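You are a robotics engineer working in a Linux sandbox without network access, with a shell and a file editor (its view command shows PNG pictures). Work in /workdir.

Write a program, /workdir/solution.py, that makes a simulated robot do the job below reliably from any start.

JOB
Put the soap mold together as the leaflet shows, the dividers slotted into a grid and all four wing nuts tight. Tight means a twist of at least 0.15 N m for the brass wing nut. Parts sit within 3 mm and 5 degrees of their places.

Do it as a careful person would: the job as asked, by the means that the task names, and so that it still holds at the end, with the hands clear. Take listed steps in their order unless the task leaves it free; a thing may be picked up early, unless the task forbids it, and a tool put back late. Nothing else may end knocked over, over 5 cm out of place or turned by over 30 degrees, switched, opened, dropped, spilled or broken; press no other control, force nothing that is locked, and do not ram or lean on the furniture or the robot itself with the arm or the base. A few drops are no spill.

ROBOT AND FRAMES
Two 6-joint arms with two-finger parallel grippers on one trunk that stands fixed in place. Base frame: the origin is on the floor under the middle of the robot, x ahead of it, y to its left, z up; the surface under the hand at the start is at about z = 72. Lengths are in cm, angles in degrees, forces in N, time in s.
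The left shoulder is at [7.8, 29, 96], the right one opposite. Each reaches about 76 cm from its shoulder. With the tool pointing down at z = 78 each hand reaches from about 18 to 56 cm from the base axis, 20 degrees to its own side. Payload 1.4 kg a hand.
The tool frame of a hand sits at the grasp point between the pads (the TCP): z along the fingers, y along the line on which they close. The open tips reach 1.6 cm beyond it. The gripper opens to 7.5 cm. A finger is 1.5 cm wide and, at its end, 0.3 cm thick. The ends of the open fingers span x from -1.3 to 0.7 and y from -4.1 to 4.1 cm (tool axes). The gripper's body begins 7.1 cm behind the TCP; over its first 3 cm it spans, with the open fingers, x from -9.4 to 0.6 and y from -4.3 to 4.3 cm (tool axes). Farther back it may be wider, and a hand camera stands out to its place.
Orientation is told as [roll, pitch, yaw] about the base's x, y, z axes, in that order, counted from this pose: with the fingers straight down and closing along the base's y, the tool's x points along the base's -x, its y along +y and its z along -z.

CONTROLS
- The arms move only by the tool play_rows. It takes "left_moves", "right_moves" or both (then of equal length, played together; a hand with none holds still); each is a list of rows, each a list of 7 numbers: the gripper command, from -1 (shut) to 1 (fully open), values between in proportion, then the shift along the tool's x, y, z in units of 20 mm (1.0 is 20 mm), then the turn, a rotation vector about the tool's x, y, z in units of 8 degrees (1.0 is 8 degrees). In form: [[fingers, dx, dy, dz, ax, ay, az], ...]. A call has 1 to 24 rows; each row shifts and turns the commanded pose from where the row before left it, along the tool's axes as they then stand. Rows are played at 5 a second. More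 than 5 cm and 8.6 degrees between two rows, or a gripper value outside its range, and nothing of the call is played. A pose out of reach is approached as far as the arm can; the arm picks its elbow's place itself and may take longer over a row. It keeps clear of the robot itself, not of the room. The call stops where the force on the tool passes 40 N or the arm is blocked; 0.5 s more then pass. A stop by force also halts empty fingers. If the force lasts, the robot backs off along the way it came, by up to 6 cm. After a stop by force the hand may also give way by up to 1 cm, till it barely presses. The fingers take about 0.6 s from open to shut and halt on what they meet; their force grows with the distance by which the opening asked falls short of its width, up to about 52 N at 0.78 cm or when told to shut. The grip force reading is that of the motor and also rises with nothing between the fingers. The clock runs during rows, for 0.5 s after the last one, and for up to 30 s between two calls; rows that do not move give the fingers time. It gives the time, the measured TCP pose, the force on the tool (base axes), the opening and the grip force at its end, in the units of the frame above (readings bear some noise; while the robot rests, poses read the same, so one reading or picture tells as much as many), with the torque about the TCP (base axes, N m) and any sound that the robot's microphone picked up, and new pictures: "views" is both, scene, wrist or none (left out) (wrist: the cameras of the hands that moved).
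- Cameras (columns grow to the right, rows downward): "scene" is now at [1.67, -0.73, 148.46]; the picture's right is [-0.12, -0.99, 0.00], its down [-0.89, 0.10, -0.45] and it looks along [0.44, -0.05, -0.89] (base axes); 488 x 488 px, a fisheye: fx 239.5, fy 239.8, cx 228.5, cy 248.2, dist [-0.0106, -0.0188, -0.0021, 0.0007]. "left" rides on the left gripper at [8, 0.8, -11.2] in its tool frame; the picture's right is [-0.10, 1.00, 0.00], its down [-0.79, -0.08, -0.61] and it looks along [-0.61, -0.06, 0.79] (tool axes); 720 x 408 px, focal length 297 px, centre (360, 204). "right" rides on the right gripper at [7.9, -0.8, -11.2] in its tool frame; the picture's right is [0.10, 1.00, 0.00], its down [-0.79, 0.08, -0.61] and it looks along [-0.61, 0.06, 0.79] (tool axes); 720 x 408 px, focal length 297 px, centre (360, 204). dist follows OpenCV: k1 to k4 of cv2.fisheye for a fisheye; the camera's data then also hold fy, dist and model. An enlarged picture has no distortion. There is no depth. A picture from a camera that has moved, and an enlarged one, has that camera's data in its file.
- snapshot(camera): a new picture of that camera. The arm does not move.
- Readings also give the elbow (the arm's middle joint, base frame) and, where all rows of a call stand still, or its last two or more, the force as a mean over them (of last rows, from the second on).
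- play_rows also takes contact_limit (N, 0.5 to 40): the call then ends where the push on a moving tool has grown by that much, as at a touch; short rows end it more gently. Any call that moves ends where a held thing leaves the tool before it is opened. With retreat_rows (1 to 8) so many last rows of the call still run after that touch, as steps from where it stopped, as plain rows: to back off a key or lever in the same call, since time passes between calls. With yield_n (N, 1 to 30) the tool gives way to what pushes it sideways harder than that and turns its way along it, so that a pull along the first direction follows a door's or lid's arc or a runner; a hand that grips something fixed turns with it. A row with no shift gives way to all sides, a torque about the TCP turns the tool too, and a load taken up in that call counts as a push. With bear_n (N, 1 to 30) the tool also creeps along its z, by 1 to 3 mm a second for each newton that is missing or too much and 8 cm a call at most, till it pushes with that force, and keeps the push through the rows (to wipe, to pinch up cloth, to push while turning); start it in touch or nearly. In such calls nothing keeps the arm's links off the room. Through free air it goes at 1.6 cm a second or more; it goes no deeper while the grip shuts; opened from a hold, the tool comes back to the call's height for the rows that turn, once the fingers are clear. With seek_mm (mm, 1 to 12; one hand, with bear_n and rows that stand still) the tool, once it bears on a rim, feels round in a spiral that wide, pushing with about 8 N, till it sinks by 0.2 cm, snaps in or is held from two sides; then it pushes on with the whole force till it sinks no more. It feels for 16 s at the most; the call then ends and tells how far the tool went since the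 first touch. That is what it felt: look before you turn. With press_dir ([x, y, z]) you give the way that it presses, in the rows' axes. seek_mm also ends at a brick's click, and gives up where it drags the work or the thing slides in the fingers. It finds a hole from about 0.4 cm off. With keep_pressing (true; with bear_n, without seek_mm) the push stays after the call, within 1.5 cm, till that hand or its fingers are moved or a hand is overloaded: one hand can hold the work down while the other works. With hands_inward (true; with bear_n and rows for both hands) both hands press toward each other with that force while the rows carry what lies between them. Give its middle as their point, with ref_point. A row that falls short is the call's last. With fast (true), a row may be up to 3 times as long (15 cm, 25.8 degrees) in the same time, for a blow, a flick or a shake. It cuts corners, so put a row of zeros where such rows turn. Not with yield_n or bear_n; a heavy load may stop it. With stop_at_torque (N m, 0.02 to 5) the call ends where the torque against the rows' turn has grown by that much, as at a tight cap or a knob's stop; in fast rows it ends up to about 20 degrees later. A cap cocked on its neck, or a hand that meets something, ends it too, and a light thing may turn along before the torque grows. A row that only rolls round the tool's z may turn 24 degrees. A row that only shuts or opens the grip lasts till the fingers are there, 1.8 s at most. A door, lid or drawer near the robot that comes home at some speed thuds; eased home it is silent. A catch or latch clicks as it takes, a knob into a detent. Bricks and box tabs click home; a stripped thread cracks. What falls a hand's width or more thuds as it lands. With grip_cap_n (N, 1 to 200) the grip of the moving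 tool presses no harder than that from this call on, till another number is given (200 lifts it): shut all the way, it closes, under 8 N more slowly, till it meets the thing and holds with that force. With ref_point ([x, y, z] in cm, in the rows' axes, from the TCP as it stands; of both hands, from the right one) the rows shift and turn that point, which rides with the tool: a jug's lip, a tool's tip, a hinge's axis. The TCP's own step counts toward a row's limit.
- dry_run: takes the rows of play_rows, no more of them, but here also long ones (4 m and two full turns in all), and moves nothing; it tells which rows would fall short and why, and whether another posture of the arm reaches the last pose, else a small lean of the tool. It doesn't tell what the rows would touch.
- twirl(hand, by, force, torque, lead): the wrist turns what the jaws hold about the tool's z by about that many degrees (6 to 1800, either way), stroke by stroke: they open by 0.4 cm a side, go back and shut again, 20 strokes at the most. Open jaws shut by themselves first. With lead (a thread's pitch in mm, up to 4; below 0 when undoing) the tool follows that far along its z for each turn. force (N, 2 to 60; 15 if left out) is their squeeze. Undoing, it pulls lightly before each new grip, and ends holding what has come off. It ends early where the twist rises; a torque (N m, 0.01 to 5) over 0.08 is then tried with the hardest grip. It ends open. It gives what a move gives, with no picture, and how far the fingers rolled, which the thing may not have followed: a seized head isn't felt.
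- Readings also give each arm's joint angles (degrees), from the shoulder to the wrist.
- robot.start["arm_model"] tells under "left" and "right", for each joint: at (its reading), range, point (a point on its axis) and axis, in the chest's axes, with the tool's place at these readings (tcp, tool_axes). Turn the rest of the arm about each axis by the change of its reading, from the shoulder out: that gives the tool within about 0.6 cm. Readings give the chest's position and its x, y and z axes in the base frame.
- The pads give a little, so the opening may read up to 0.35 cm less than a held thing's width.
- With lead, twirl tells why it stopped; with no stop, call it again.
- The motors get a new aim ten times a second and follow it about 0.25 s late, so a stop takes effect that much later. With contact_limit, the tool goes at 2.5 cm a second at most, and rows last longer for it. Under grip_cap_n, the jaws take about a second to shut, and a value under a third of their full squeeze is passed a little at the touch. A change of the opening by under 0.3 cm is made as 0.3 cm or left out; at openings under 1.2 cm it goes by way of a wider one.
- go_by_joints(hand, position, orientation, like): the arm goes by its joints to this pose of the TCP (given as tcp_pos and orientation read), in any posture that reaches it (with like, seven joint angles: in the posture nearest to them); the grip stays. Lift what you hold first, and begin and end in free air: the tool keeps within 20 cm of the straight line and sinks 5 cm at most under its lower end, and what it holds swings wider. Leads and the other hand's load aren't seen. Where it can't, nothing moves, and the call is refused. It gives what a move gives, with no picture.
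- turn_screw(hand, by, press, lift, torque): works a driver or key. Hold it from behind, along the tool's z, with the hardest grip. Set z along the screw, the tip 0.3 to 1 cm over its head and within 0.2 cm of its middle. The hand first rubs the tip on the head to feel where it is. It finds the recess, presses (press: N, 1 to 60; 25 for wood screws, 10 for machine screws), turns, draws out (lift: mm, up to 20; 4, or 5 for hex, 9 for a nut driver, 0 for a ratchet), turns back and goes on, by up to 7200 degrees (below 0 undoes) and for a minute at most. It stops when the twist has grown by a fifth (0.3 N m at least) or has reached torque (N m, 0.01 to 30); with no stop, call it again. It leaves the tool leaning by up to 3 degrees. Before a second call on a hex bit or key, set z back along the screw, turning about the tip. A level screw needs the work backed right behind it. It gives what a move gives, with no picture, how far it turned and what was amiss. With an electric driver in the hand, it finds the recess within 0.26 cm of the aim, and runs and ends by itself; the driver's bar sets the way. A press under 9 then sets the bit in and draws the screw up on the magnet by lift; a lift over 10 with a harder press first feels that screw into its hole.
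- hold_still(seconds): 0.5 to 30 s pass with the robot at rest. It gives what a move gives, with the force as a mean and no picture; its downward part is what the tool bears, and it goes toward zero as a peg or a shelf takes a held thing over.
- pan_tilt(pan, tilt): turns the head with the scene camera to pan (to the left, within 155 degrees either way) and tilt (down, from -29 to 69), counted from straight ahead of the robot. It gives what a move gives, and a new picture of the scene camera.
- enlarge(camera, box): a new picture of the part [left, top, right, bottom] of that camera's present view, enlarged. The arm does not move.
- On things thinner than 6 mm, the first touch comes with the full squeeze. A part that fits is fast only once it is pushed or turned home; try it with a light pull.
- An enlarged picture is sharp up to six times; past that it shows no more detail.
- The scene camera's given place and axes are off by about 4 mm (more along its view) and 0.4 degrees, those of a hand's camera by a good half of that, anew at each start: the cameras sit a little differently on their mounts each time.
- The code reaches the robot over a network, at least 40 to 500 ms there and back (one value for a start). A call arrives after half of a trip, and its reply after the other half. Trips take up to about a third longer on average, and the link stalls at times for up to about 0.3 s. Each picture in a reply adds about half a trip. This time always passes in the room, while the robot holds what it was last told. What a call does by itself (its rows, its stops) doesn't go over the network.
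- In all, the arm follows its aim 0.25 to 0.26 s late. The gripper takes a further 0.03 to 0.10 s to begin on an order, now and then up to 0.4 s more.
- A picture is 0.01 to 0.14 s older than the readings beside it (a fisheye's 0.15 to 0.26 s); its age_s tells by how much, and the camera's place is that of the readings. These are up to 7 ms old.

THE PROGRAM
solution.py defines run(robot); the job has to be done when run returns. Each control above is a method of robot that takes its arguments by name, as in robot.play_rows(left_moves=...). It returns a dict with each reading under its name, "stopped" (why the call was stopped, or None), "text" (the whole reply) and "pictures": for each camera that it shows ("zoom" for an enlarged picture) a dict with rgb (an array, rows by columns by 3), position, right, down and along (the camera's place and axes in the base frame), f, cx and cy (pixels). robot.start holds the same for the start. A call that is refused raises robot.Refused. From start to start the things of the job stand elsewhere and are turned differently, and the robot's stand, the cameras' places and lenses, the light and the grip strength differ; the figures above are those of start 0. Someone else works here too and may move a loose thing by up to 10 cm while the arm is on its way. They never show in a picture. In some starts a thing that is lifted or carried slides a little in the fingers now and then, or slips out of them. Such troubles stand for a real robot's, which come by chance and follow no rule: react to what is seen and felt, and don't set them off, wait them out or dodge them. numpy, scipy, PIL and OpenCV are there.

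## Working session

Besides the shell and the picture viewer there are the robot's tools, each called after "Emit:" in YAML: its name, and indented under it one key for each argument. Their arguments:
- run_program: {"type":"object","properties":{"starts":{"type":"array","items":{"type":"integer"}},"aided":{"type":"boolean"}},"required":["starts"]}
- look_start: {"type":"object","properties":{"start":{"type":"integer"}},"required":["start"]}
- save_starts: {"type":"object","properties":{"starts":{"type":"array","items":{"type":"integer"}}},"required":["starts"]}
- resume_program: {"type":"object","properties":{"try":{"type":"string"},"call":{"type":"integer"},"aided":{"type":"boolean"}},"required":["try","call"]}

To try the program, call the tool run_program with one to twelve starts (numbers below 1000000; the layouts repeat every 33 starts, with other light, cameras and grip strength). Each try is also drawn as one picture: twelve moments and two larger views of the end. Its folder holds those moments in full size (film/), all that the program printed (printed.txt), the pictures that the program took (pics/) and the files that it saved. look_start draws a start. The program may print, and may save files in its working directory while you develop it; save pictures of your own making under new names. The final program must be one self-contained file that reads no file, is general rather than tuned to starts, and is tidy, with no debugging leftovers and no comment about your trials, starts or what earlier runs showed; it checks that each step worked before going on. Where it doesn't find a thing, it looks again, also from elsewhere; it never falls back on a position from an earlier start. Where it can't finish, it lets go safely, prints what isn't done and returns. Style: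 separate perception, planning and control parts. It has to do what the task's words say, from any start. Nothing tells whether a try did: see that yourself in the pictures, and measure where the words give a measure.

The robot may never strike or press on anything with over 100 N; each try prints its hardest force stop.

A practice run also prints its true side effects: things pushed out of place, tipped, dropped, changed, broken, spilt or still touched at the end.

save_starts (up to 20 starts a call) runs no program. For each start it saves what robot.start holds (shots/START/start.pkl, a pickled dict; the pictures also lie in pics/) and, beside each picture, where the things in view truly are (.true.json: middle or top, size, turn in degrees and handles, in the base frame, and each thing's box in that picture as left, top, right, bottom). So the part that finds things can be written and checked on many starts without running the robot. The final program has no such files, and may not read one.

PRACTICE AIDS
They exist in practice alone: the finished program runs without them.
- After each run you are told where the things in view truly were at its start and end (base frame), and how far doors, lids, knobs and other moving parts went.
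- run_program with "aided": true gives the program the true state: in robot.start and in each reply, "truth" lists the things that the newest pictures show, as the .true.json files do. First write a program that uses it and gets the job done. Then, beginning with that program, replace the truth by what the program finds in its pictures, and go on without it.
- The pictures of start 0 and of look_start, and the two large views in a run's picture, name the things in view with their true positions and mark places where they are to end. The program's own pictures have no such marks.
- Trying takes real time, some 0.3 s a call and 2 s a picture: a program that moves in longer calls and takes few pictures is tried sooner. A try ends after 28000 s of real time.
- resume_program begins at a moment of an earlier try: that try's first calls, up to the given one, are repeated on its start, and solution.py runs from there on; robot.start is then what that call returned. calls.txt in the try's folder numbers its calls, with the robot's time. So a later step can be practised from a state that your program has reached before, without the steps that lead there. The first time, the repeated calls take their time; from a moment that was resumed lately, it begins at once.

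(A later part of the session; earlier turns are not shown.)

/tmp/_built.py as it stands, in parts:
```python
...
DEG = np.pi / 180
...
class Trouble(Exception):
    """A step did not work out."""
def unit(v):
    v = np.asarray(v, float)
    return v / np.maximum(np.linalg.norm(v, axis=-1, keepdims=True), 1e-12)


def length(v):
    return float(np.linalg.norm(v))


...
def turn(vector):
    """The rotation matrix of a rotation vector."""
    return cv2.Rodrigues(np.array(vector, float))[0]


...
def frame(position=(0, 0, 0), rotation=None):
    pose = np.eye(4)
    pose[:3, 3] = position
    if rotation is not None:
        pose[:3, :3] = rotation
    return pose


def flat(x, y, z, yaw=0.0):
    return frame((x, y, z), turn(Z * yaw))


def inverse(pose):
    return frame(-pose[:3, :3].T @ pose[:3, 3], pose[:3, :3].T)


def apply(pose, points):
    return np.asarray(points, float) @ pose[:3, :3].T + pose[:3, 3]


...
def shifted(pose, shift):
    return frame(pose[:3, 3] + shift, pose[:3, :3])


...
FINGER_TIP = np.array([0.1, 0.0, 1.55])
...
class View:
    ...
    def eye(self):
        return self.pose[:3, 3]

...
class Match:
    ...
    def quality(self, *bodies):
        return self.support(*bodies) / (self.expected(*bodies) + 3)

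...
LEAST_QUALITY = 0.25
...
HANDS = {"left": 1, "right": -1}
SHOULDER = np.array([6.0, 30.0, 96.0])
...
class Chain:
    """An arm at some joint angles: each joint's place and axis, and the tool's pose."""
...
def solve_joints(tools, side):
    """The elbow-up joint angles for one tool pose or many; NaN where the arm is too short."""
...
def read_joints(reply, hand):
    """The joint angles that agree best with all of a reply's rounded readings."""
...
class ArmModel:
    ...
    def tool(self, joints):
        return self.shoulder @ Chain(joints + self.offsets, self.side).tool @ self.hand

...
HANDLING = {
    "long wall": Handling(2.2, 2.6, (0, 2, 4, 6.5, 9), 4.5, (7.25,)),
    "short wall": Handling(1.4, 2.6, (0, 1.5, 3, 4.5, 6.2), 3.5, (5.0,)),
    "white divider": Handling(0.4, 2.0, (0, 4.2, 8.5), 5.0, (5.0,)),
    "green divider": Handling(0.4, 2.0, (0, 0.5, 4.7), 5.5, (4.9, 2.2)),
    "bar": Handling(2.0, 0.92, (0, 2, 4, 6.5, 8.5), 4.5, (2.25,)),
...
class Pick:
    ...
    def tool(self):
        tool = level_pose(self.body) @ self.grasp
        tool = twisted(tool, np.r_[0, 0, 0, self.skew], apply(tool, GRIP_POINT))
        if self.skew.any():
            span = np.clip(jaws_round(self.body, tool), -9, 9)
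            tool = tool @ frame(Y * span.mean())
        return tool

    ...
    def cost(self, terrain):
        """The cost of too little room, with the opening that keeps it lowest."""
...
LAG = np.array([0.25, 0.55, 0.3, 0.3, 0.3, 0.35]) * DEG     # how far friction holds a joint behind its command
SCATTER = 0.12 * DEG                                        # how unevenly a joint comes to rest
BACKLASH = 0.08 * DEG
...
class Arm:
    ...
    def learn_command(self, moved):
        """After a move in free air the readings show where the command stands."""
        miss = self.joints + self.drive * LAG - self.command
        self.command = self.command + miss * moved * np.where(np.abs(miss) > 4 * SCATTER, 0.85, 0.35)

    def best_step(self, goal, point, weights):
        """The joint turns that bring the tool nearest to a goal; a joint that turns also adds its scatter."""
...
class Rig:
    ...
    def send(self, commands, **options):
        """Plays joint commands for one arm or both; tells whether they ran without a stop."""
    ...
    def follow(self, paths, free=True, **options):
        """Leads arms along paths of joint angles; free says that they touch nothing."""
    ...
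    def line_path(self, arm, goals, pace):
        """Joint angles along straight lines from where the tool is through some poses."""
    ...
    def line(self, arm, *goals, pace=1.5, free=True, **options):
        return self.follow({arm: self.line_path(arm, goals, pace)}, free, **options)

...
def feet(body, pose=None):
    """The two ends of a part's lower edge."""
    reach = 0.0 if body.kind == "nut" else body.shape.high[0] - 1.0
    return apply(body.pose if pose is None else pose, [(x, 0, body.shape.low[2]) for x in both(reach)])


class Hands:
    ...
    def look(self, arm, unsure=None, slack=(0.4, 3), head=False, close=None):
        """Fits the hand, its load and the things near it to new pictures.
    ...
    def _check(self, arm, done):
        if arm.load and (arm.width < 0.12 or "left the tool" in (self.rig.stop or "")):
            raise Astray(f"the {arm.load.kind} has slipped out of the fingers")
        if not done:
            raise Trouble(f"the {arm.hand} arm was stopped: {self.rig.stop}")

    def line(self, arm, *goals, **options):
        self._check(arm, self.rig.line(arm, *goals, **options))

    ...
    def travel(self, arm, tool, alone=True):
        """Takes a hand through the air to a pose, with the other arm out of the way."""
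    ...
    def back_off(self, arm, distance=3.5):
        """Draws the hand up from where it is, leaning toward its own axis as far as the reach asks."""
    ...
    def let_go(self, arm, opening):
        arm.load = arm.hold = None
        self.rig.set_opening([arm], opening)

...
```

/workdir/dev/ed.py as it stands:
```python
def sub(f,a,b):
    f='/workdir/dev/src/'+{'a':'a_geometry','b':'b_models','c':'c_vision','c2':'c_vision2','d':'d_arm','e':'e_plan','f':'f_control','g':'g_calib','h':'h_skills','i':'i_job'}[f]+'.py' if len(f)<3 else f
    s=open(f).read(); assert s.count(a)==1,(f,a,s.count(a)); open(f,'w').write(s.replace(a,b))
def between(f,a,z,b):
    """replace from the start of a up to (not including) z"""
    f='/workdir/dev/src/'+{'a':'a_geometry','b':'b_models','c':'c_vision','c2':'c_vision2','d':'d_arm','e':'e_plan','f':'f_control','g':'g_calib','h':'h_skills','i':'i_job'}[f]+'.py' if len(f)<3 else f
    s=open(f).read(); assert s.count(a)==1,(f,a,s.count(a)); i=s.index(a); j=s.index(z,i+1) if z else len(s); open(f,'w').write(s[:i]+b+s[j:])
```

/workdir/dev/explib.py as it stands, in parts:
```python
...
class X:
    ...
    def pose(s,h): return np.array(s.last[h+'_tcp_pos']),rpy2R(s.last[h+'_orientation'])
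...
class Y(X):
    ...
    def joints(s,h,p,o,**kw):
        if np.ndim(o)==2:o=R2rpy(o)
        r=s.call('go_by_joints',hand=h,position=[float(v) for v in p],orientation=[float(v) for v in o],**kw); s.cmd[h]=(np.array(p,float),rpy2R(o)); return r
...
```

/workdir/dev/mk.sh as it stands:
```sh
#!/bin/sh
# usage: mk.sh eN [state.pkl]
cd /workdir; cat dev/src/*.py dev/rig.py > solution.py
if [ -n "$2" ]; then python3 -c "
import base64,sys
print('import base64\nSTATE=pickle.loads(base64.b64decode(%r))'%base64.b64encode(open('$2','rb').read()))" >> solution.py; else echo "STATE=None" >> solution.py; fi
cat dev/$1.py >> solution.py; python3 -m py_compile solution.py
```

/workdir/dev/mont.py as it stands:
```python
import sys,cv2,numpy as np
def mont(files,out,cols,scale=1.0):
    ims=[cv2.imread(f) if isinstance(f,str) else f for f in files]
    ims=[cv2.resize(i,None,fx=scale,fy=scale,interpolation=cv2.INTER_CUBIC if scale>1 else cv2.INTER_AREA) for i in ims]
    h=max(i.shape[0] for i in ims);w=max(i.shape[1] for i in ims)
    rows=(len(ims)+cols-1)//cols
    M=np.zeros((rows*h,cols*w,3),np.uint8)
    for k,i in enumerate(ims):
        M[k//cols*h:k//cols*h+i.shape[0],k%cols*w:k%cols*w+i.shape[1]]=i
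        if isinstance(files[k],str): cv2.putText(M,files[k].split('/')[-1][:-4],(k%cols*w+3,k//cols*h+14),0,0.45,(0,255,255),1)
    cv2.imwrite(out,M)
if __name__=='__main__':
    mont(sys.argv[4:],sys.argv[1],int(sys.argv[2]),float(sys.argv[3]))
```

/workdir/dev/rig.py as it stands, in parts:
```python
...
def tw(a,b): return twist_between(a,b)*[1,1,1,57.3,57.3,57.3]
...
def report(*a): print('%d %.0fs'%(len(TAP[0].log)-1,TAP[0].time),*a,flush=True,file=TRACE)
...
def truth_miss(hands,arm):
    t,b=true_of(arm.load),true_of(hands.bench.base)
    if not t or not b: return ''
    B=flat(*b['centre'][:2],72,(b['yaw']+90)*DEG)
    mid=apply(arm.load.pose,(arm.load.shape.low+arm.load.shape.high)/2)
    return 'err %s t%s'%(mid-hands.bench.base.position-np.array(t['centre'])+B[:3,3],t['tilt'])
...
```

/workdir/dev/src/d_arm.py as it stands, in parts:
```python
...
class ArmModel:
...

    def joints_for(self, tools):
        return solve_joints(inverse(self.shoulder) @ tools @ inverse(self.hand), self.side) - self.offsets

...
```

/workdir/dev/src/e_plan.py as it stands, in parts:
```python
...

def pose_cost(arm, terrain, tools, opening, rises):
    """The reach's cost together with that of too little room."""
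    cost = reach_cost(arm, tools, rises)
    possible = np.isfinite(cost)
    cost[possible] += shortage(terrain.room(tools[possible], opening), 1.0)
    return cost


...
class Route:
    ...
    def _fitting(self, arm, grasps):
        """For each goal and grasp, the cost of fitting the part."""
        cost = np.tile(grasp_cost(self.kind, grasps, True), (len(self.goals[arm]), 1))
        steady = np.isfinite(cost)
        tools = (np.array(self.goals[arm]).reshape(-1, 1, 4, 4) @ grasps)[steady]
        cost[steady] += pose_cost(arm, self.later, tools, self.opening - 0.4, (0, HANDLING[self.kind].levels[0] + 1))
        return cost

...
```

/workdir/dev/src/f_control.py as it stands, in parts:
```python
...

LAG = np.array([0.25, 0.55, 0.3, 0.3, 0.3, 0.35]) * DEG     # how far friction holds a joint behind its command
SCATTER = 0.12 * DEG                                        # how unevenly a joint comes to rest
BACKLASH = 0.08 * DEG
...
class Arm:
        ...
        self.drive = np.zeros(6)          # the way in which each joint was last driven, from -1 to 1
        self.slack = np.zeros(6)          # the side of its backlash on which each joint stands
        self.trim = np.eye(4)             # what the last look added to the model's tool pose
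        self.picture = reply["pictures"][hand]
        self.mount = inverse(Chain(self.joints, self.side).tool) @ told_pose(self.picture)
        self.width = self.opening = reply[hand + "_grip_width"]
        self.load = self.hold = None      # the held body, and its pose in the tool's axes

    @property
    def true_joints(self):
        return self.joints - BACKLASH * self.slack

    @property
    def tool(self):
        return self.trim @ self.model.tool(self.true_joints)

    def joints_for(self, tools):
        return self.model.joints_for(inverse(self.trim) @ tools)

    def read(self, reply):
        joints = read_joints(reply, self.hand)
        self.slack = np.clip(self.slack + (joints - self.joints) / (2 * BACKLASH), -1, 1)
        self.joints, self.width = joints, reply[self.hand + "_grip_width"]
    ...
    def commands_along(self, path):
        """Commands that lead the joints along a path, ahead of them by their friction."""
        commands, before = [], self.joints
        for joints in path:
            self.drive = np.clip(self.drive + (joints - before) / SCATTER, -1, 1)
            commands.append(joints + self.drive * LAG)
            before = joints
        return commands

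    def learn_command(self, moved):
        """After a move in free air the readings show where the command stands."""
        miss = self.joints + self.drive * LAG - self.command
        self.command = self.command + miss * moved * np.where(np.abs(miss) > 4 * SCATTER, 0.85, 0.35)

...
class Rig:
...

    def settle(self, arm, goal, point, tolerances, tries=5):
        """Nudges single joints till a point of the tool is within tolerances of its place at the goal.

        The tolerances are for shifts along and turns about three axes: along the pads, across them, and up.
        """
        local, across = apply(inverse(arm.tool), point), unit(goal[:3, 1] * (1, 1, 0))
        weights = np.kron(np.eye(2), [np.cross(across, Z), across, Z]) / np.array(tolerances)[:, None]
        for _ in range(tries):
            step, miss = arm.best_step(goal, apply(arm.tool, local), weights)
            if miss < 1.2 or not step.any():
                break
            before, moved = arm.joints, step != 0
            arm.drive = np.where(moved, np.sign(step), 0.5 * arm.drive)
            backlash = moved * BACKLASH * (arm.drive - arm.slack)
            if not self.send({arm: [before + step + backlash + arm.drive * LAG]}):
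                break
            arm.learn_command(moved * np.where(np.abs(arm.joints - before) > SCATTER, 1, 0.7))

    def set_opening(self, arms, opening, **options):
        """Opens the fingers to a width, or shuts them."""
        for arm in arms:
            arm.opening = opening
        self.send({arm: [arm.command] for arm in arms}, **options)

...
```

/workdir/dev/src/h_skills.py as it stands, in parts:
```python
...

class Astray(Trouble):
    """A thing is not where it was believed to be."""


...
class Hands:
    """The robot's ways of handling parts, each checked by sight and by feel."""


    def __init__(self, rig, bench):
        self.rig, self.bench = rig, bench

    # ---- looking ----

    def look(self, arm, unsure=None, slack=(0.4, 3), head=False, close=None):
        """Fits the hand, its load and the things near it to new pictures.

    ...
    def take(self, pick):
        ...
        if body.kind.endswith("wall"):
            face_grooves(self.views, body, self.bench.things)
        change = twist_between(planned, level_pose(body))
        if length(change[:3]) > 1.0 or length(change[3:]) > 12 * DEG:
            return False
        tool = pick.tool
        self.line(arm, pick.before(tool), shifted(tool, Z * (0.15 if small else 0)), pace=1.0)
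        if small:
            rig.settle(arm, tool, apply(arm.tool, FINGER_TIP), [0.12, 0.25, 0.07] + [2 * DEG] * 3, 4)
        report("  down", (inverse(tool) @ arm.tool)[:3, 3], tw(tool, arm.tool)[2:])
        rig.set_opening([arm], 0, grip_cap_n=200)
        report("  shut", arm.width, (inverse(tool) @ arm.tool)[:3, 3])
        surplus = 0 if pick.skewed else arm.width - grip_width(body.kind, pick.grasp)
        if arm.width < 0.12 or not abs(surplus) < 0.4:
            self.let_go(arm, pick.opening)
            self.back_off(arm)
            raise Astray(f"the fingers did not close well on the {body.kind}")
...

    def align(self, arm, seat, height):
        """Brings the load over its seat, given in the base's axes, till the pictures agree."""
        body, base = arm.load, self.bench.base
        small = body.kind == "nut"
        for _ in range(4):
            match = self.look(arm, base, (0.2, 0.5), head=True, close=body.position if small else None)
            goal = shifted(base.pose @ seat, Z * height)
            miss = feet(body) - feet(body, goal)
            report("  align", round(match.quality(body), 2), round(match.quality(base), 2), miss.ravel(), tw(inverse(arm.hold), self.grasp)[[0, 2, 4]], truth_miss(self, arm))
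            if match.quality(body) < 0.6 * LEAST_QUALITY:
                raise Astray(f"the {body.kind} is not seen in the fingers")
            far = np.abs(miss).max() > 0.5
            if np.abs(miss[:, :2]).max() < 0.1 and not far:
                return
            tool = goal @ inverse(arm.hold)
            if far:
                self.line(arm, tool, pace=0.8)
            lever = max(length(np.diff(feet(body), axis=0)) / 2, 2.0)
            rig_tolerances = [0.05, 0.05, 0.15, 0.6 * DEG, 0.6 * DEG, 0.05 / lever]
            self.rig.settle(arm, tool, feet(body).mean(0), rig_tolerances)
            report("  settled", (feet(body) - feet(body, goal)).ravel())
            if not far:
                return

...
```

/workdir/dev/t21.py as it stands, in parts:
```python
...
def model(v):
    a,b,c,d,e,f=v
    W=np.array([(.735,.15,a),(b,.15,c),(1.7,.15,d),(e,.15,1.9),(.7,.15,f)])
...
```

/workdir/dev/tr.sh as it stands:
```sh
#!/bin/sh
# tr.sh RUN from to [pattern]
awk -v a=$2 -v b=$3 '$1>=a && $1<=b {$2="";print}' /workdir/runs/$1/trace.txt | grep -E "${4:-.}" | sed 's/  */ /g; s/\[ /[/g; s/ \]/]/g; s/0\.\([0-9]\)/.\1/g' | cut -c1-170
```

```bash
cd /workdir/dev; cat > t33.py <<'E'
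import sys,pickle,glob
from lib import *
for run in sorted(glob.glob('../runs/02[3-5]_*')):
  log=pickle.load(open(run+'/log.pkl','rb'))
  cmd={};q={};D={h:[] for h in HANDS};ok={h:True for h in HANDS}
  for h in HANDS:
    q[h]=read_joints(log[0][2],h);cmd[h]=Chain(q[h],HANDS[h]).tool
  seg={h:0 for h in HANDS}
  for n,(name,kw,r,_) in enumerate(log):
    if n==0 or 'left_joint angles' not in r: continue
    for h in HANDS:
        rows=kw.get(h+'_moves');qn=read_joints(r,h)
        if rows:
            cs=[solve_joints(cmd[h],HANDS[h])]
            for row in rows:
                cmd[h]=cmd[h]@frame(np.array(row[1:4])*2,turn(np.array(row[4:])*8*DEG));cs.append(solve_joints(cmd[h],HANDS[h]))
            if r['stopped'] or 'out of reach' in r['text']: cmd[h]=Chain(qn,HANDS[h]).tool;seg[h]+=1
            elif len(rows)>=2 and Chain(qn,HANDS[h]).tool[2,3]>79:
                last=(cs[-1]-cs[max(len(cs)-4,0)])/DEG
                ch=Chain(qn,HANDS[h]);lev=[np.cross(ch.axes[j],ch.tool[:3,3]-ch.places[j])[2] for j in range(6)]
                D[h].append(np.r_[(cs[-1]-qn)/DEG,last,lev,seg[h],r[h+'_grip_width']<2.3])
        q[h]=qn
  for h in HANDS:
    d=np.array(D[h]);out=''
    if len(d)<25: continue
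    for j in range(6):
        s=np.abs(d[:,6+j])>2
        if s.sum()<8: out+=' | -';continue
        e=d[s];sg=np.sign(e[:,6+j]);L=np.abs(e[:,12+j])
        S=(e[:,18:19]==np.unique(e[:,18])).astype(float)
        A=np.column_stack([sg,sg*(L-L.mean())/20,(L-L.mean())/20,e[:,19],S]) if j in(1,2) else np.column_stack([sg,S])
        c=np.linalg.lstsq(A,e[:,j],rcond=None)[0];res=1.48*np.median(np.abs(A@c-e[:,j]))
        out+=' | '+(' '.join('%.2f'%v for v in c[:4])+' L%.0f'%L.mean() if j in(1,2) else '%.2f'%c[0])+' r%.2f'%res
    print(run[8:],h[0],len(d),out)
E
python3 t33.py
```

```text
025_start0 l 36  | 0.37 r0.29 | 0.64 0.09 -0.15 -0.08 L34 r0.30 | 0.54 -0.44 0.26 -0.01 L22 r0.70 | 0.22 r0.44 | 0.34 r0.10 | 0.28 r0.27
025_start0 r 44  | 0.29 r0.15 | 0.83 0.17 -0.27 -0.23 L38 r0.17 | 0.41 -0.10 0.42 -0.37 L24 r0.31 | 0.14 r0.48 | 0.36 r0.14 | 0.26 r0.14
025_start11 l 42  | 0.28 r0.13 | 0.73 0.67 0.07 0.26 L38 r0.15 | 0.29 0.63 -0.35 -0.61 L24 r0.60 | 0.16 r0.35 | - | 0.36 r0.19
```

```bash
cd /workdir/dev; cat > /tmp/p.py <<'E'
from ed import *
sub('f','''LAG = np.array([0.25, 0.55, 0.3, 0.3, 0.3, 0.35]) * DEG     # how far friction holds a joint behind its command
''','''LAG = np.array([0.27, 0.3, 0.38, 0.27, 0.33, 0.32]) * DEG   # how far friction holds a joint behind its command
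SHOULDER_LAG = 0.011 * DEG                                  # how that grows at the shoulder with each cm of reach
''')
sub('f','''    def joints_for(self, tools):
''','''    @property
    def lag(self):
        reach = length((Chain(self.joints, self.side).tool[:3, 3] - SHOULDER * (1, self.side, 1))[:2])
        return LAG + SHOULDER_LAG * reach * (np.arange(6) == 1)

    def joints_for(self, tools):
''')
sub('f','''        commands, before = [], self.joints
''','''        commands, before, lag = [], self.joints, self.lag
''')
sub('f','commands.append(joints + self.drive * LAG)','commands.append(joints + self.drive * lag)')
sub('f','miss = self.joints + self.drive * LAG - self.command','miss = self.joints + self.drive * self.lag - self.command')
between('f','    def settle(self','    def set_opening','''    def nudge(self, arm, goal, point, tolerances, free=True):
        """Turns single joints to bring a point, given in the tool's axes, toward its place at a goal.

        The tolerances are for shifts along and turns about three axes: along the pads, across them, and up.
        Tells False if there is nothing to gain.
        """
        across = unit(goal[:3, 1] * (1, 1, 0))
        weights = np.kron(np.eye(2), [np.cross(across, Z), across, Z]) / np.array(tolerances)[:, None]
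        step, miss = arm.best_step(goal, apply(arm.tool, point), weights)
        if miss < 1.2 or not step.any():
            return False
        before, moved = arm.joints, step != 0
        arm.drive = np.where(moved, np.sign(step), 0.5 * arm.drive)
        backlash = moved * BACKLASH * (arm.drive - arm.slack)
        done = self.send({arm: [before + step + backlash + arm.drive * arm.lag]})
        if done and free:
            arm.learn_command(moved * np.where(np.abs(arm.joints - before) > SCATTER, 1, 0.7))
        return done

    def settle(self, arm, goal, point, tolerances, tries):
        for _ in range(tries):
            if not self.nudge(arm, goal, point, tolerances):
                break

''')
sub('h','rig.settle(arm, tool, apply(arm.tool, FINGER_TIP),','rig.settle(arm, tool, FINGER_TIP,')
between('h','    def align(self',None,'''    def over(self, seat, height, offset=(0, 0)):
        """The pose at a height over a seat that is given in the base's axes."""
        return shifted(self.bench.base.pose @ seat, np.r_[offset, height])

    def height_over(self, body, seat):
        """How high the higher end of a part is over its seat."""
        return float((feet(body) - feet(body, self.over(seat, 0)))[:, 2].max())

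    def steer(self, arm, pose, tries=1, free=True):
        """Nudges the load's lower edge toward its place at a pose."""
        ends = feet(arm.load, arm.hold)
        lever = max(length(ends[0] - ends[1]) / 2, 2.0)
        tolerances = [0.05, 0.05, 0.15, 0.7 * DEG, 0.7 * DEG, 0.05 / lever]
        for _ in range(tries):
            moved = self.rig.nudge(arm, pose @ inverse(arm.hold), ends.mean(0), tolerances, free)
            self._check(arm, not self.rig.stop)
            if not moved:
                break

    def align(self, arm, seat, height):
        """Brings the load near a place over its seat and finds out just where it is."""
        body, base = arm.load, self.bench.base
        for _ in range(4):
            match = self.look(arm, base, (0.2, 0.5), head=True, close=body.position if body.kind == "nut" else None)
            miss = feet(body) - feet(body, self.over(seat, height))
            report("  align", round(match.quality(body), 2), round(match.quality(base), 2), miss.ravel(), tw(inverse(arm.hold), self.grasp)[[0, 2, 4]], truth_miss(self, arm), arm.joints[2] / DEG // 1)
            if match.quality(body) < 0.6 * LEAST_QUALITY:
                raise Astray(f"the {body.kind} is not seen in the fingers")
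            if np.abs(miss).max() < 0.6:
                return
            self.line(arm, self.over(seat, height) @ inverse(arm.hold), pace=0.8)

    def tap(self, arm, seat, level, offset):
        """Lowers the load from just over a level at which it meets the mold; tells whether it has gone in."""
        body = arm.load
        self.steer(arm, self.over(seat, level + HOVER, offset), 4)
        f = lambda: (feet(body) - feet(body, self.over(seat, level))).ravel()
        log = [f()]
        for depth in (0.25, 0.75, 0.9):
            self.steer(arm, self.over(seat, level - depth, offset), free=False)
            sunk = level - self.height_over(body, seat)
            log.append(f())
            if sunk > 0.45 or sunk < 0.15 and depth > 0.5:
                break
        report("  tap", offset, sunk > 0.45, *log)
        return sunk > 0.45

    def enter(self, arm, seat, level):
        """Taps about at a level till the load goes in."""
        for number, offset in enumerate(TAPS):
            if number % 4 == 0:
                self.align(arm, seat, level + HOVER + 0.1)
            if self.tap(arm, seat, level, offset):
                return
            self.line(arm, self.over(seat, level + HOVER + 0.1) @ inverse(arm.hold), pace=0.6)
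        raise Trouble(f"the {arm.load.kind} does not go into its seat")

    def lower(self, arm, seat, height, wiggle=0.0):
        """Lowers the load to a height over its seat; with a wiggle, it also leads it round in circles there."""
        goal, angles = self.over(seat, height), np.linspace(0, 4 * np.pi, 17)
        sizes = wiggle * np.sin(angles / 4) ** 0.5 if wiggle else []
        poses = [goal] + [goal @ flat(size * np.cos(angle), size * np.sin(angle), 0, 0.1 * size * np.sin(1.5 * angle))
                          for size, angle in zip(sizes, angles)]
        tools = np.array(poses) @ inverse(arm.hold)
        path = self.rig.line_path(arm, tools[:1], 0.6) + list(arm.joints_for(tools)[1:])
        self._check(arm, self.rig.follow({arm: path}, free=False))

    def push_home(self, arm, seat, top):
        """Lowers a load that has gone in onto its seat; where it sticks, it is eased and tried again."""
        body = arm.load
        for wiggle in (0, 0, 0.4, 0.7, 0.7, 1.0):
            self.lower(arm, seat, max(self.height_over(body, seat) - 2.0, -0.4) if wiggle else -0.4, wiggle)
            height = self.height_over(body, seat)
            report("  home", wiggle, (feet(body) - feet(body, self.over(seat, 0))).ravel(), self.rig.reply[arm.hand + "_ft_force"], truth_miss(self, arm))
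            if height < 0.35:
                return True
            if not wiggle:
                self.lower(arm, seat, min(height + 0.5, top - 0.5))
        return False

    def fit_in(self, arm, goal):
        """Lowers the load into its seat, lets go of it and checks that it sits there."""
        body, base = arm.load, self.bench.base
        seat, level = inverse(base.pose) @ goal, HANDLING[body.kind].levels[0]
        self.grasp = inverse(arm.hold)
        self.travel(arm, shifted(goal @ inverse(arm.hold), Z * (level + 1.0)))
        for _ in range(2):
            self.enter(arm, seat, level)
            if self.push_home(arm, seat, level):
                break
            self.lower(arm, seat, level + 1.0)
        else:
            raise Trouble(f"the {body.kind} sticks on the way to its seat")
        self.let_go(arm, arm.width + 1.2)
        body.pose = base.pose @ seat
        self.bench.fitted.append(body)
        self.back_off(arm)
''')
sub('h','''class Astray(Trouble):''','''HOVER = 0.35                 # how high a part is held over what it is to go into
# Where a part is tried in turn, from where the pictures put its seat.
TAPS = [radius * np.array([np.cos(2.4 * i), np.sin(2.4 * i)])
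        for i, radius in enumerate([0, 0, 0.08, 0.08, 0, 0.1, 0.1, 0.1, 0.12, 0.12, 0.15, 0.15, 0.15, 0.2, 0.2, 0.2])]


class Astray(Trouble):''')
sub('h','''and by feel."""

''','''and by feel."""
''')
sub('e','''        cost[steady] += pose_cost(arm, self.later, tools, self.opening - 0.4, (0, HANDLING[self.kind].levels[0] + 1))
''','''        level = HANDLING[self.kind].levels[0]
        cost[steady] += pose_cost(arm, self.later, tools, self.opening - 0.4, (0, level + 1)) \\
            + stretch_cost(arm, moved(tools, Z * level))
''')
sub('e','''def pose_cost(''','''def stretch_cost(arm, tools):
    """An arm that is nearly straight makes its small moves less surely."""
    elbow = np.nan_to_num(arm.model.joints_for(tools)[..., 2])
    return np.clip((-elbow - 15 * DEG) / (33 * DEG), 0, 2) ** 2


def pose_cost(''')
E
python3 /tmp/p.py; grep -n "LAG" src/*.py; cd ..; sh dev/mk.sh e16
```

```text
src/f_control.py:5:LAG = np.array([0.25, 0.55, 0.3, 0.3, 0.3, 0.35]) * DEG     # how far friction holds a joint behind its command
src/f_control.py:69:            commands.append(joints + self.drive * LAG)
src/f_control.py:75:        miss = self.joints + self.drive * LAG - self.command
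src/f_control.py:191:            if not self.send({arm: [before + step + backlash + arm.drive * LAG]}):Traceback (most recent call last):
  File "/tmp/p.py", line 1, in <module>
    from ed import *
ModuleNotFoundError: No module named 'ed'
```

Emit:
run_program:
  starts: [0,11,7,9]
  aided: true

```text
start 0: the program ran to its end; ended at 654 s after 409 calls; force stops 0; side effects: soap end2 is still touched; picture: runs/027_start0/film.png
truly, at the start (base frame, cm): long mold wall middle [49.6, 15.8, 74.5], turned 1.0 degrees; short mold wall middle [59.3, -30.0, 74.5], turned -83.0 degrees; dark clamp bar middle [38.5, -48.8, 72.6], turned -29.0 degrees; long mold wall middle [59.3, 23.2, 74.5], turned -4.0 degrees; short mold wall middle [68.0, -28.6, 74.5], turned -96.0 degrees; dark clamp bar middle [56.3, 46.7, 72.6], turned 139.0 degrees; long white divider middle [49.4, 33.7, 75.0], turned 2.0 degrees; long white divider middle [49.5, 29.5, 75.0], turned 2.0 degrees; short green divider middle [45.6, -20.9, 75.0], turned 5.0 degrees; short green divider middle [46.0, -25.1, 75.0], turned 5.0 degrees; short green divider middle [46.4, -29.3, 75.0], turned 5.0 degrees; short green divider middle [46.8, -33.5, 75.0], turned 5.0 degrees; brass wing nut middle [40.3, -7.5, 72.7], turned 163.0 degrees; brass wing nut middle [35.6, -20.3, 72.7], turned -95.0 degrees; brass wing nut middle [36.9, 5.0, 72.7], turned 28.0 degrees; brass wing nut middle [39.4, -38.6, 72.7], turned 1.0 degrees
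truly, at the end (base frame, cm): long mold wall middle [29.5, -2.1, 76.9], turned 90.0 degrees; short mold wall middle [37.8, -13.4, 76.9], turned 180.0 degrees; dark clamp bar middle [38.5, -48.8, 72.6], turned -29.0 degrees; long mold wall middle [46.2, -2.1, 76.9], turned -90.0 degrees; short mold wall middle [38.5, 9.5, 81.7], turned 0.0 degrees; dark clamp bar middle [56.3, 46.7, 72.6], turned 139.0 degrees; long white divider middle [49.4, 33.7, 75.0], turned 2.0 degrees; long white divider middle [49.5, 29.5, 75.0], turned 2.0 degrees; short green divider middle [45.6, -20.9, 75.0], turned 5.0 degrees; short green divider middle [46.0, -25.1, 75.0], turned 5.0 degrees; short green divider middle [46.4, -29.3, 75.0], turned 5.0 degrees; short green divider middle [46.8, -33.5, 75.0], turned 5.0 degrees; soap mold base middle [37.8, -2.1, 76.8], turned -90.0 degrees; narrow divider holder middle [49.5, 31.6, 73.0], turned -88.0 degrees; wide divider holder middle [46.2, -27.2, 73.0], turned -85.0 degrees; turner motor middle [43.0, 74.5, 75.8], turned -90.0 degrees
EXC Trouble('the short wall does not go into its seat') [('run', 2306), ('go', 2373), ('assemble', 2368), ('fit_in', 2220)]
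wall 823 s, cpu 71 s, 410 calls

start 11: the program ran to its end; ended at 657 s after 452 calls; force stops 0; side effects: soap cross2 is still touched; picture: runs/027_start11/film.png
truly, at the start (base frame, cm): long mold wall middle [52.9, 22.5, 74.5], turned 174.0 degrees; short mold wall middle [65.6, -32.4, 74.5], turned -130.0 degrees; dark clamp bar middle [47.8, -43.3, 72.6], turned -11.0 degrees; long mold wall middle [55.5, 28.9, 74.5], turned -4.0 degrees; short mold wall middle [33.2, -28.0, 74.5], turned -111.0 degrees; dark clamp bar middle [39.0, 49.6, 72.6], turned 35.0 degrees; long white divider middle [52.0, 39.1, 75.0], turned 0.0 degrees; long white divider middle [52.0, 34.9, 75.0], turned 0.0 degrees; short green divider middle [46.5, -19.4, 75.0], turned 2.0 degrees; short green divider middle [46.7, -23.6, 75.0], turned 2.0 degrees; short green divider middle [46.8, -27.8, 75.0], turned 2.0 degrees; short green divider middle [46.9, -32.0, 75.0], turned 2.0 degrees; brass wing nut middle [32.7, -9.4, 72.7], turned 80.0 degrees; brass wing nut middle [29.8, 21.9, 72.7], turned 73.0 degrees; brass wing nut middle [24.6, -10.3, 72.7], turned -3.0 degrees; brass wing nut middle [29.1, 5.6, 72.7], turned -150.0 degrees
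truly, at the end (base frame, cm): long mold wall middle [30.1, 0.3, 76.9], turned 91.0 degrees; short mold wall middle [38.3, 11.8, 76.9], turned 1.0 degrees; dark clamp bar middle [47.8, -43.3, 72.6], turned -11.0 degrees; long mold wall middle [46.9, 0.5, 76.9], turned -89.0 degrees; short mold wall middle [38.7, -10.9, 76.9], turned -179.0 degrees; dark clamp bar middle [39.0, 49.6, 72.6], turned 35.0 degrees; long white divider middle [41.0, 0.5, 76.6], turned -89.0 degrees; long white divider middle [36.0, 0.5, 76.6], turned -89.0 degrees; short green divider middle [46.5, -19.3, 75.0], turned 2.0 degrees; short green divider middle [39.2, 2.6, 80.9], turned 0.0 degrees; short green divider middle [38.6, -6.0, 76.6], turned 1.0 degrees; short green divider middle [38.6, -1.6, 76.6], turned 1.0 degrees; brass wing nut middle [29.8, 21.9, 72.7], turned 73.0 degrees; soap mold base middle [38.5, 0.4, 76.8], turned -89.0 degrees; wide divider holder middle [46.7, -25.6, 73.0], turned -88.0 degrees; narrow divider holder middle [52.0, 37.0, 73.0], turned -90.0 degrees
BUDGET 453 calls 910 s wall
wall 910 s, cpu 75 s, 453 calls

start 7: the program ran to its end; ended at 475 s after 250 calls; force stops 0; side effects: none; picture: runs/027_start7/film.png
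truly, at the start (base frame, cm): long mold wall middle [54.3, 12.9, 74.5], turned 6.0 degrees; short mold wall middle [61.0, -35.8, 74.5], turned -109.0 degrees; dark clamp bar middle [47.4, -53.3, 72.6], turned 32.0 degrees; long mold wall middle [55.2, 18.6, 74.5], turned 3.0 degrees; short mold wall middle [70.3, -32.6, 74.5], turned -93.0 degrees; dark clamp bar middle [64.8, 43.5, 72.6], turned -142.0 degrees; long white divider middle [54.5, 29.9, 75.0], turned 2.0 degrees; long white divider middle [54.7, 25.7, 75.0], turned 2.0 degrees; short green divider middle [44.5, -28.3, 75.0], turned 3.0 degrees; short green divider middle [44.7, -32.5, 75.0], turned 3.0 degrees; short green divider middle [44.9, -36.7, 75.0], turned 3.0 degrees; short green divider middle [45.1, -40.9, 75.0], turned 3.0 degrees; brass wing nut middle [32.4, 5.6, 72.7], turned 128.0 degrees; brass wing nut middle [36.9, -1.7, 72.7], turned -93.0 degrees; brass wing nut middle [39.3, 4.5, 72.7], turned 54.0 degrees; brass wing nut middle [44.0, 5.9, 72.7], turned 102.0 degrees
truly, at the end (base frame, cm): long mold wall middle [32.0, -0.1, 76.9], turned 89.0 degrees; short mold wall middle [61.0, -35.8, 74.5], turned -109.0 degrees; dark clamp bar middle [47.4, -53.3, 72.6], turned 32.0 degrees; long mold wall middle [48.6, -0.3, 76.9], turned -91.0 degrees; short mold wall middle [70.3, -32.6, 74.5], turned -93.0 degrees; dark clamp bar middle [64.8, 43.5, 72.6], turned -142.0 degrees; long white divider middle [54.5, 29.9, 75.0], turned 2.0 degrees; long white divider middle [54.7, 25.7, 75.0], turned 2.0 degrees; short green divider middle [44.5, -28.3, 75.0], turned 3.0 degrees; short green divider middle [44.7, -32.5, 75.0], turned 3.0 degrees; short green divider middle [44.9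, -36.7, 75.0], turned 3.0 degrees; short green divider middle [45.1, -40.9, 75.0], turned 3.0 degrees; brass wing nut middle [30.1, -40.6, 73.0], turned -178.0 degrees; brass wing nut middle [29.8, -21.9, 73.0], turned 21.0 degrees; brass wing nut middle [38.5, -22.1, 73.0], turned 29.0 degrees; wide divider holder middle [44.8, -34.6, 73.0], turned -87.0 degrees
EXC Trouble('bring') [('run', 2306), ('go', 2373), ('assemble', 2367), ('bring', 2341)]
wall 535 s, cpu 68 s, 251 calls

start 9: the program ran to its end; ended at 459 s after 291 calls; force stops 0; side effects: soap end2 is still touched; picture: runs/027_start9/film.png
truly, at the start (base frame, cm): long mold wall middle [56.5, 22.2, 74.5], turned -5.0 degrees; short mold wall middle [59.1, -27.2, 74.5], turned 73.0 degrees; dark clamp bar middle [46.6, -38.5, 72.6], turned 179.0 degrees; long mold wall middle [60.5, 28.0, 74.5], turned -1.0 degrees; short mold wall middle [67.5, -24.3, 74.5], turned 82.0 degrees; dark clamp bar middle [67.6, 52.2, 72.6], turned -53.0 degrees; long white divider middle [52.3, 39.3, 75.0], turned 0.0 degrees; long white divider middle [52.3, 35.1, 75.0], turned 0.0 degrees; short green divider middle [45.6, -19.7, 75.0], turned 1.0 degrees; short green divider middle [45.7, -23.9, 75.0], turned 1.0 degrees; short green divider middle [45.7, -28.1, 75.0], turned 1.0 degrees; short green divider middle [45.8, -32.3, 75.0], turned 1.0 degrees; brass wing nut middle [38.6, -2.8, 72.7], turned -36.0 degrees; brass wing nut middle [26.1, -7.3, 72.7], turned 179.0 degrees; brass wing nut middle [30.3, 6.5, 72.7], turned 132.0 degrees; brass wing nut middle [39.1, 9.9, 72.7], turned -68.0 degrees
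truly, at the end (base frame, cm): long mold wall middle [31.3, -0.2, 76.9], turned 93.0 degrees; short mold wall middle [40.1, -11.2, 76.9], turned -177.0 degrees; dark clamp bar middle [46.6, -38.5, 72.6], turned 179.0 degrees; long mold wall middle [47.9, 0.5, 76.9], turned -87.0 degrees; short mold wall middle [39.4, 11.6, 82.6], turned 3.0 degrees; dark clamp bar middle [67.6, 52.2, 72.6], turned -53.0 degrees; long white divider middle [52.3, 39.3, 75.0], turned 0.0 degrees; long white divider middle [52.3, 35.1, 75.0], turned 0.0 degrees; short green divider middle [45.6, -19.7, 75.0], turned 1.0 degrees; short green divider middle [45.7, -23.9, 75.0], turned 1.0 degrees; short green divider middle [45.7, -28.1, 75.0], turned 1.0 degrees; short green divider middle [45.8, -32.3, 75.0], turned 1.0 degrees; brass wing nut middle [31.9, 20.1, 73.0], turned 179.0 degrees; brass wing nut middle [28.8, 25.7, 73.0], turned -180.0 degrees; brass wing nut middle [34.7, 29.5, 73.0], turned 42.0 degrees; soap mold base middle [39.6, 0.1, 76.8], turned -87.0 degrees
EXC Trouble('the short wall does not go into its seat') [('run', 2306), ('go', 2373), ('assemble', 2368), ('fit_in', 2220)]
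wall 586 s, cpu 53 s, 292 calls
```

```bash
cd /workdir/dev; PYTHONPATH=. python3 /tmp/p.py; grep -n "LAG" src/*.py; cd ..; sh dev/mk.sh e16; sh dev/tr.sh 027_start11 230 460 "pass|FITTED|take|held|align"; echo; sh dev/tr.sh 027_start7 170 260
```

```text
src/f_control.py:5:LAG = np.array([0.27, 0.3, 0.38, 0.27, 0.33, 0.32]) * DEG   # how far friction holds a joint behind its command
src/f_control.py:6:SHOULDER_LAG = 0.011 * DEG                                  # how that grows at the shoulder with each cm of reach
src/f_control.py:41:        return LAG + SHOULDER_LAG * reach * (np.arange(6) == 1)
230 align .6 .74 [-.21 -.13 0. -.21 -.07 -.05] [.01 -.02 .05] err [-.01 -.01 .03] t0
234 pass 3.8 0 felt 5.04 .59 [.3 .1 4.69 .3 .11 4.89] [.01 -.02 .07] [-.1, -.9, 2.1] err [-.05 -.01 -.01] t1
237 pass 3.8 .2 felt 4.63 .6 [.26 .05 4.57 .26 0. 4.79] [.01 -.02 .01] [-3.9, -4.9, -1.0] err [-.01 .01 -.02] t1
240 pass 3.8 .35 felt 4.02 .6 [.02 -.05 3.91 .02 -.04 3.98] [.01 -.03 -.16] [-3.5, -5.3, -.6] err [-.02 -.04 -.05] t0
243 pass -1.2 0 felt .15 .54 [.08 .04 .01 .08 -.04 .37] [-.18 .09 -1.37] [-.8, -1.7, 2.7] err [-.13 -.01 .09] t1
246 pass -1.2 .2 felt .17 .53 [.05 .02 .1 .06 -.02 .15] [-.14 .05 -1.] [-5.3, -6.1, 2.3] err [-.09 0. .13] t0
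248 FITTED short wall ([38.4, 11.7, 76.9], 1.0, 0)
252 take left white divider .5 [.04 .16 0. 0. 0. -.02] skew [0. 0. 0.]
256 held .43 .31 [-.29 .02 .17 -.26 -1.54 .2] ([51.6, 34.9, 76.3], .0, 1)
259 align .41 .63 [.23 -.21 .78 .06 -.2 1.25] [.06 .13 -1.25] err [.09 -.06 -.14] t2
267 align .46 .63 [.05 .01 .66 .07 .02 .03] [.05 .65 .73] err [.12 .04 .4] t1
270 align .45 .62 [.12 .01 .1 0. .01 -.04] [.06 .64 .67] err [.14 -.02 .38] t2
276 pass 3.8 0 felt 4.85 .44 [.14 -.13 4.75 .25 -.12 4.84] [.06 .63 .68] [-.4, .2, 4.9] err [.17 -.02 .39] t3
279 pass 3.8 .2 felt 4.78 .45 [.25 -.13 4.61 .28 -.13 4.85] [.06 .63 .56] [-3.2, 3.8, 1.9] err [.16 -.01 .33] t4
282 pass 3.8 .35 felt 4.27 .46 [.2 .09 4.18 .21 .09 4.23] [.05 .64 .44] [-1.8, 2.4, 1.7] err [.19 .09 .4] t3
285 pass -1.2 0 felt .49 .5 [.18 .25 .76 .31 .26 .16] [.06 .62 1.34] [-1.3, 1.2, 4.6] err [.2 -.02 .36] t1
288 pass -1.2 .2 felt .63 .5 [.24 .13 .04 .35 .14 .05] [.06 .27 -.01] [-2.4, 1.1, 3.7] err [.12 .02 .04] t1
290 FITTED white divider ([36.0, .5, 76.6], -89.0, 0)
292 take left white divider .6 [-.24 .04 0. 0. 0. .51] skew [0. 0. 0.]
296 held .43 .31 [-.03 -.02 -.22 -.13 .45 .06] ([51.7, 39.2, 76.3], .0, 3)
299 align .49 .6 [0. -.01 .76 -.15 -.01 .62] [.19 -.22 .44] err [.06 .02 -.16] t0
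307 align .5 .61 [-.03 -.11 -.12 .01 -.1 -.23] [.25 -.19 .75] err [.11 -.07 -.12] t0
315 pass 3.8 0 felt 4.04 .55 [.14 -.08 4.07 .25 -.08 4.12] [.14 -.13 .73] [-.3, -.2, 2.3] err [.1 -.03 -.01] t1
318 pass -1.2 0 felt .05 .52 [.28 -.56 .15 .27 -.56 .22] [.41 -.09 .45] [-5.3, 3.6, 4.9] err [.06 -.5 .08] t1
321 pass -1.2 .2 felt .16 .51 [.26 -.53 .2 .26 -.53 .17] [.48 -.03 1.02] [-2.8, 1.9, 4.5] err [.05 -.49 .19] t2
324 pass -1.2 .35 felt .26 .51 [.21 -.44 .16 .2 -.44 .14] [.56 -.05 1.74] [-5.3, 3.9, 5.0] err [.12 -.49 .15] t3
326 FITTED white divider ([41.0, .5, 76.6], -89.0, 0)
330 take right green divider .5 [.18 -.14 0. 0. 0. -.07] skew [0. 0. 0.]
334 held .3 .33 [.03 0. -.2 .06 -.64 -.01] ([46.8, -32.0, 76.6], 2.0, 1)
337 align .37 .61 [-.18 -.01 1.1 -.18 .06 .97] [-.04 .04 1.04] err [-.13 -.08 .18] t1
345 align .37 .63 [-.11 -.16 -.46 -.11 -.13 -.33] [-0. -.05 .36] err [-.11 -.13 .06] t2
349 pass 3.7 0 felt 4.08 .39 [-.08 -.3 3.93 -.09 -.25 3.82] [-.05 -.15 1.12] [-1.8, -1.4, 1.6] err [-.14 -.07 -.13] t1
352 pass 1.0 0 felt 1.46 .39 [.04 -.17 1.33 .04 -.21 1.42] [-.04 -.19 .73] [.0, -1.2, .2] err [-.15 -.1 -.12] t2
355 pass -1.2 0 felt .08 .4 [.04 -.12 .22 .04 -.13 .06] [-.03 -.13 1.78] [-.2, -.7, 5.2] err [-.11 -.04 -.06] t2
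358 pass -1.2 .2 felt .10 .44 [-.03 -.13 .2 -.03 -.12 .2] [-.02 -.11 1.54] [-1.8, -1.6, 5.0] err [-.1 -.07 -0.] t3
360 FITTED green divider ([38.5, -1.6, 76.6], 1.0, 1)
362 take right green divider .48 [.07 -.03 0. 0. 0. .09] skew [0. 0. 0.]
366 held .33 .31 [.24 .01 .05 .33 -1.04 -.05] ([46.7, -27.7, 76.7], 2.0, 0)
369 align .42 .63 [-.27 .02 .96 -.27 .02 .69] [-.11 -.2 1.95] err [-.14 -.08 -.13] t1
377 align .43 .64 [-.18 -.05 -.2 -.18 -.01 -.32] [-.04 -.35 2.26] err [-.18 -.14 -.31] t2
385 pass 3.7 0 felt 3.64 .45 [-.02 -.02 3.41 -.02 -.02 3.48] [.03 -.4 1.9] [3.6, 2.9, .4] err [-.05 -.05 -.36] t3
388 pass 1.0 0 felt 1.09 .4 [-.08 -.08 1.23 -.08 -.07 1.14] [.01 -.33 2.28] [-.4, .1, .7] err [-.08 -.1 -.21] t3
391 pass -1.2 0 felt .01 .43 [-.04 -.08 .02 -.04 -.07 -.04] [.01 -.35 2.26] [1.4, 1.2, 6.8] err [-.05 -.1 -.31] t3
393 FITTED green divider ([38.6, -6.0, 76.6], 1.0, 0)
395 take right green divider .52 [.06 -.08 0. 0. 0. .04] skew [0. 0. 0.]
399 held .33 .31 [-.02 0. -.12 .27 -.24 -.03] ([46.4, -23.5, 76.6], 2.0, 0)
402 align .3 .59 [-.4 .05 1.04 -.4 .09 .88] [-.12 .23 1.32] err [-.21 -.11 .31] t1
406 align .31 .61 [-.12 -.01 .01 -.12 -.05 -.14] [-.23 .34 1.85] err [-.33 -.1 .38] t2
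414 pass 3.7 0 felt 4.95 .3 [.03 .15 5.09 .04 .12 5.17] [-.36 .42 2.08] [-.1, 1.6, 3.6] err [-.52 -.16 .43] t3
417 pass 3.7 .2 felt 5.13 .28 [.05 .23 5.05 .05 .3 5.18] [-.42 .47 2.35] [-1.1, -.1, 4.3] err [-.61 -.15 .51] t4
420 pass 3.7 .35 felt 5.18 .28 [.17 .39 5.09 .17 .38 5.11] [-.42 .49 2.44] [-5.4, -2.8, 3.2] err [-.48 -.13 .5] t4
423 align .29 .6 [-.17 .07 .41 -.17 .13 .23] [-.44 .49 3.12] err [-.57 -.09 .57] t3
431 pass 3.7 0 felt 5.12 .27 [.28 .33 5.09 .28 .3 5.14] [-.42 .48 2.81] [2.9, 2.9, 6.2] err [-.46 -.1 .52] t4
434 pass 3.7 .2 felt 5.14 .31 [.32 .34 5. .32 .31 5.22] [-.38 .46 2.18] [-.4, .2, 5.7] err [-.46 -.1 .51] t5
437 pass 3.7 .35 felt 5.15 .29 [.45 -.01 4.74 .44 .07 5.17] [-.38 .48 2.02] [-4.3, -3.4, 3.6] err [-.47 -.17 .45] t5
440 align .28 .56 [.34 -.07 -.06 .34 .01 .18] [-.4 .5 2.52] err [-.54 -.11 .51] t5
448 pass 3.7 0 felt 5.02 .29 [.07 .17 4.99 .07 .12 5.08] [-.42 .51 2.58] [3.1, 2.7, 7.4] err [-.58 -.15 .54] t4
451 pass 3.7 .2 felt 5.07 .3 [.24 .07 5. .24 .1 4.97] [-.27 .5 3.24] [.4, 1.5, 6.1] err [-.39 -.11 .49] t5

171 take left long wall .79 [.09 .19 0. 0. 0. -.03] skew [0. 0. 0.]
172 down [-.01 -.01 -.15] [.15 -.05 .23 -.15]
173 shut 2.17 [-.01 -.04 -.11]
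175 held .83 2.17 [0. 0. .24 -.01 .67 -.19] ([34.9, 35.0, 76.2], 101.0, 1)
178 align .86 .75 [-.07 -.17 .45 -.02 -.17 .15] [-.21 .06 .93] err [-.03 .17 .11] t1
181 settled [-.04 -.01 -.05 -.04 -.01 -.06]
184 pass 6.0 0 felt 6.20 .88 [.05 -.06 6.2 .05 -.06 6.08] [-.23 .06 1.06] [-1.7, 2.8, -.8] err [-.04 .17 .04] t0
187 pass -1.2 0 felt .06 .84 [.04 -.07 .01 .02 -.07 -.01] [-.2 .08 1.15] [-.3, -.3, 5.7] err [.04 .14 .01] t0
189 FITTED long wall ([32.0, -.1, 76.9], 89.0, 0)
191 take left long wall .76 [-.09 .02 0. 0. 0. .02] skew [0. 0. 0.]
192 down [-.23 -.1 -.36] [.41 -.15 -.47 .02]
193 shut 2.15 [-.32 -.13 -.35]
195 held .73 2.15 [.3 -0. .31 .01 -.5 -.02] ([54.3, 18.7, 75.0], 2.0, 2)
198 align .78 .74 [-.26 .05 .67 -.45 .05 .5] [.17 -.12 -.37] err [-.04 -.03 -.01] t1
204 settled [-.13 .1 -.12 -.12 .1 -.34]
206 align .79 .73 [-.04 -.09 .12 -.02 -.09 -.06] [.2 -.12 -.36] err [-.02 -.07 .04] t1
209 pass 6.0 0 felt 6.22 .78 [.01 -0. 6.26 -.06 0. 6.17] [.24 -.13 -.32] [3.5, -1.2, .1] err [-.01 -.08 .02] t0
212 pass -1.2 0 felt .04 .79 [-.06 -.08 .01 -.01 -.08 .05] [.25 -.08 -.39] [2.9, -1.9, 4.7] err [-.02 -.04 .03] t0
214 FITTED long wall ([48.6, -.3, 76.9], -91.0, 0)
218 take right short wall .02 [.21 -.22 0. 0. 0. -1.83] skew [0. 0. 0.]
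218 ASTRAY the short wall is not where it was
222 lost [('short wall', .73)]
222 found short wall [18.89 -65.64 74.5]
224 take right short wall .02 [-.16 -.02 0. 0. 0. .61] skew [0. 0. 0.]
224 ASTRAY the short wall is not where it was
228 lost [('short wall', .76)]
228 found short wall [61.18 -35.94 74.5]
230 take right short wall .67 [.03 -.02 0. 0. 0. .1] skew [0. 0. 0.]
232 take right short wall .01 [-.09 .04 0. 0. 0. -.27] skew [0. 0. 0.]
232 ASTRAY the short wall is not where it was
236 lost [('short wall', .73)]
236 found short wall [18.83 -65.67 74.5]
238 take right short wall .05 [-.81 -.44 0. 0. 0. -.91] skew [0. 0. 0.]
238 ASTRAY the short wall is not where it was
242 lost [('short wall', .76)]
242 found short wall [61.18 -35.94 74.5]
244 take right short wall .01 [-.18 .04 0. 0. 0. -.09] skew [0. 0. 0.]
244 ASTRAY the short wall is not where it was
248 lost [('short wall', .71)]
248 found short wall [61.18 -35.95 74.5]
250 take right short wall .66 [.04 -.01 0. 0. 0. .09] skew [0. 0. 0.]
```

```bash
cd /workdir; python3 dev/mont.py /tmp/m.png 2 1.0 runs/027_start11/look_0406_0.jpg runs/027_start11/look_0406_1.jpg runs/027_start11/look_0270_0.jpg runs/027_start11/look_0270_1.jpg; python3 -c "
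from PIL import Image; print(Image.open('/tmp/m.png').size)"
```

```text
(1440, 976)
```

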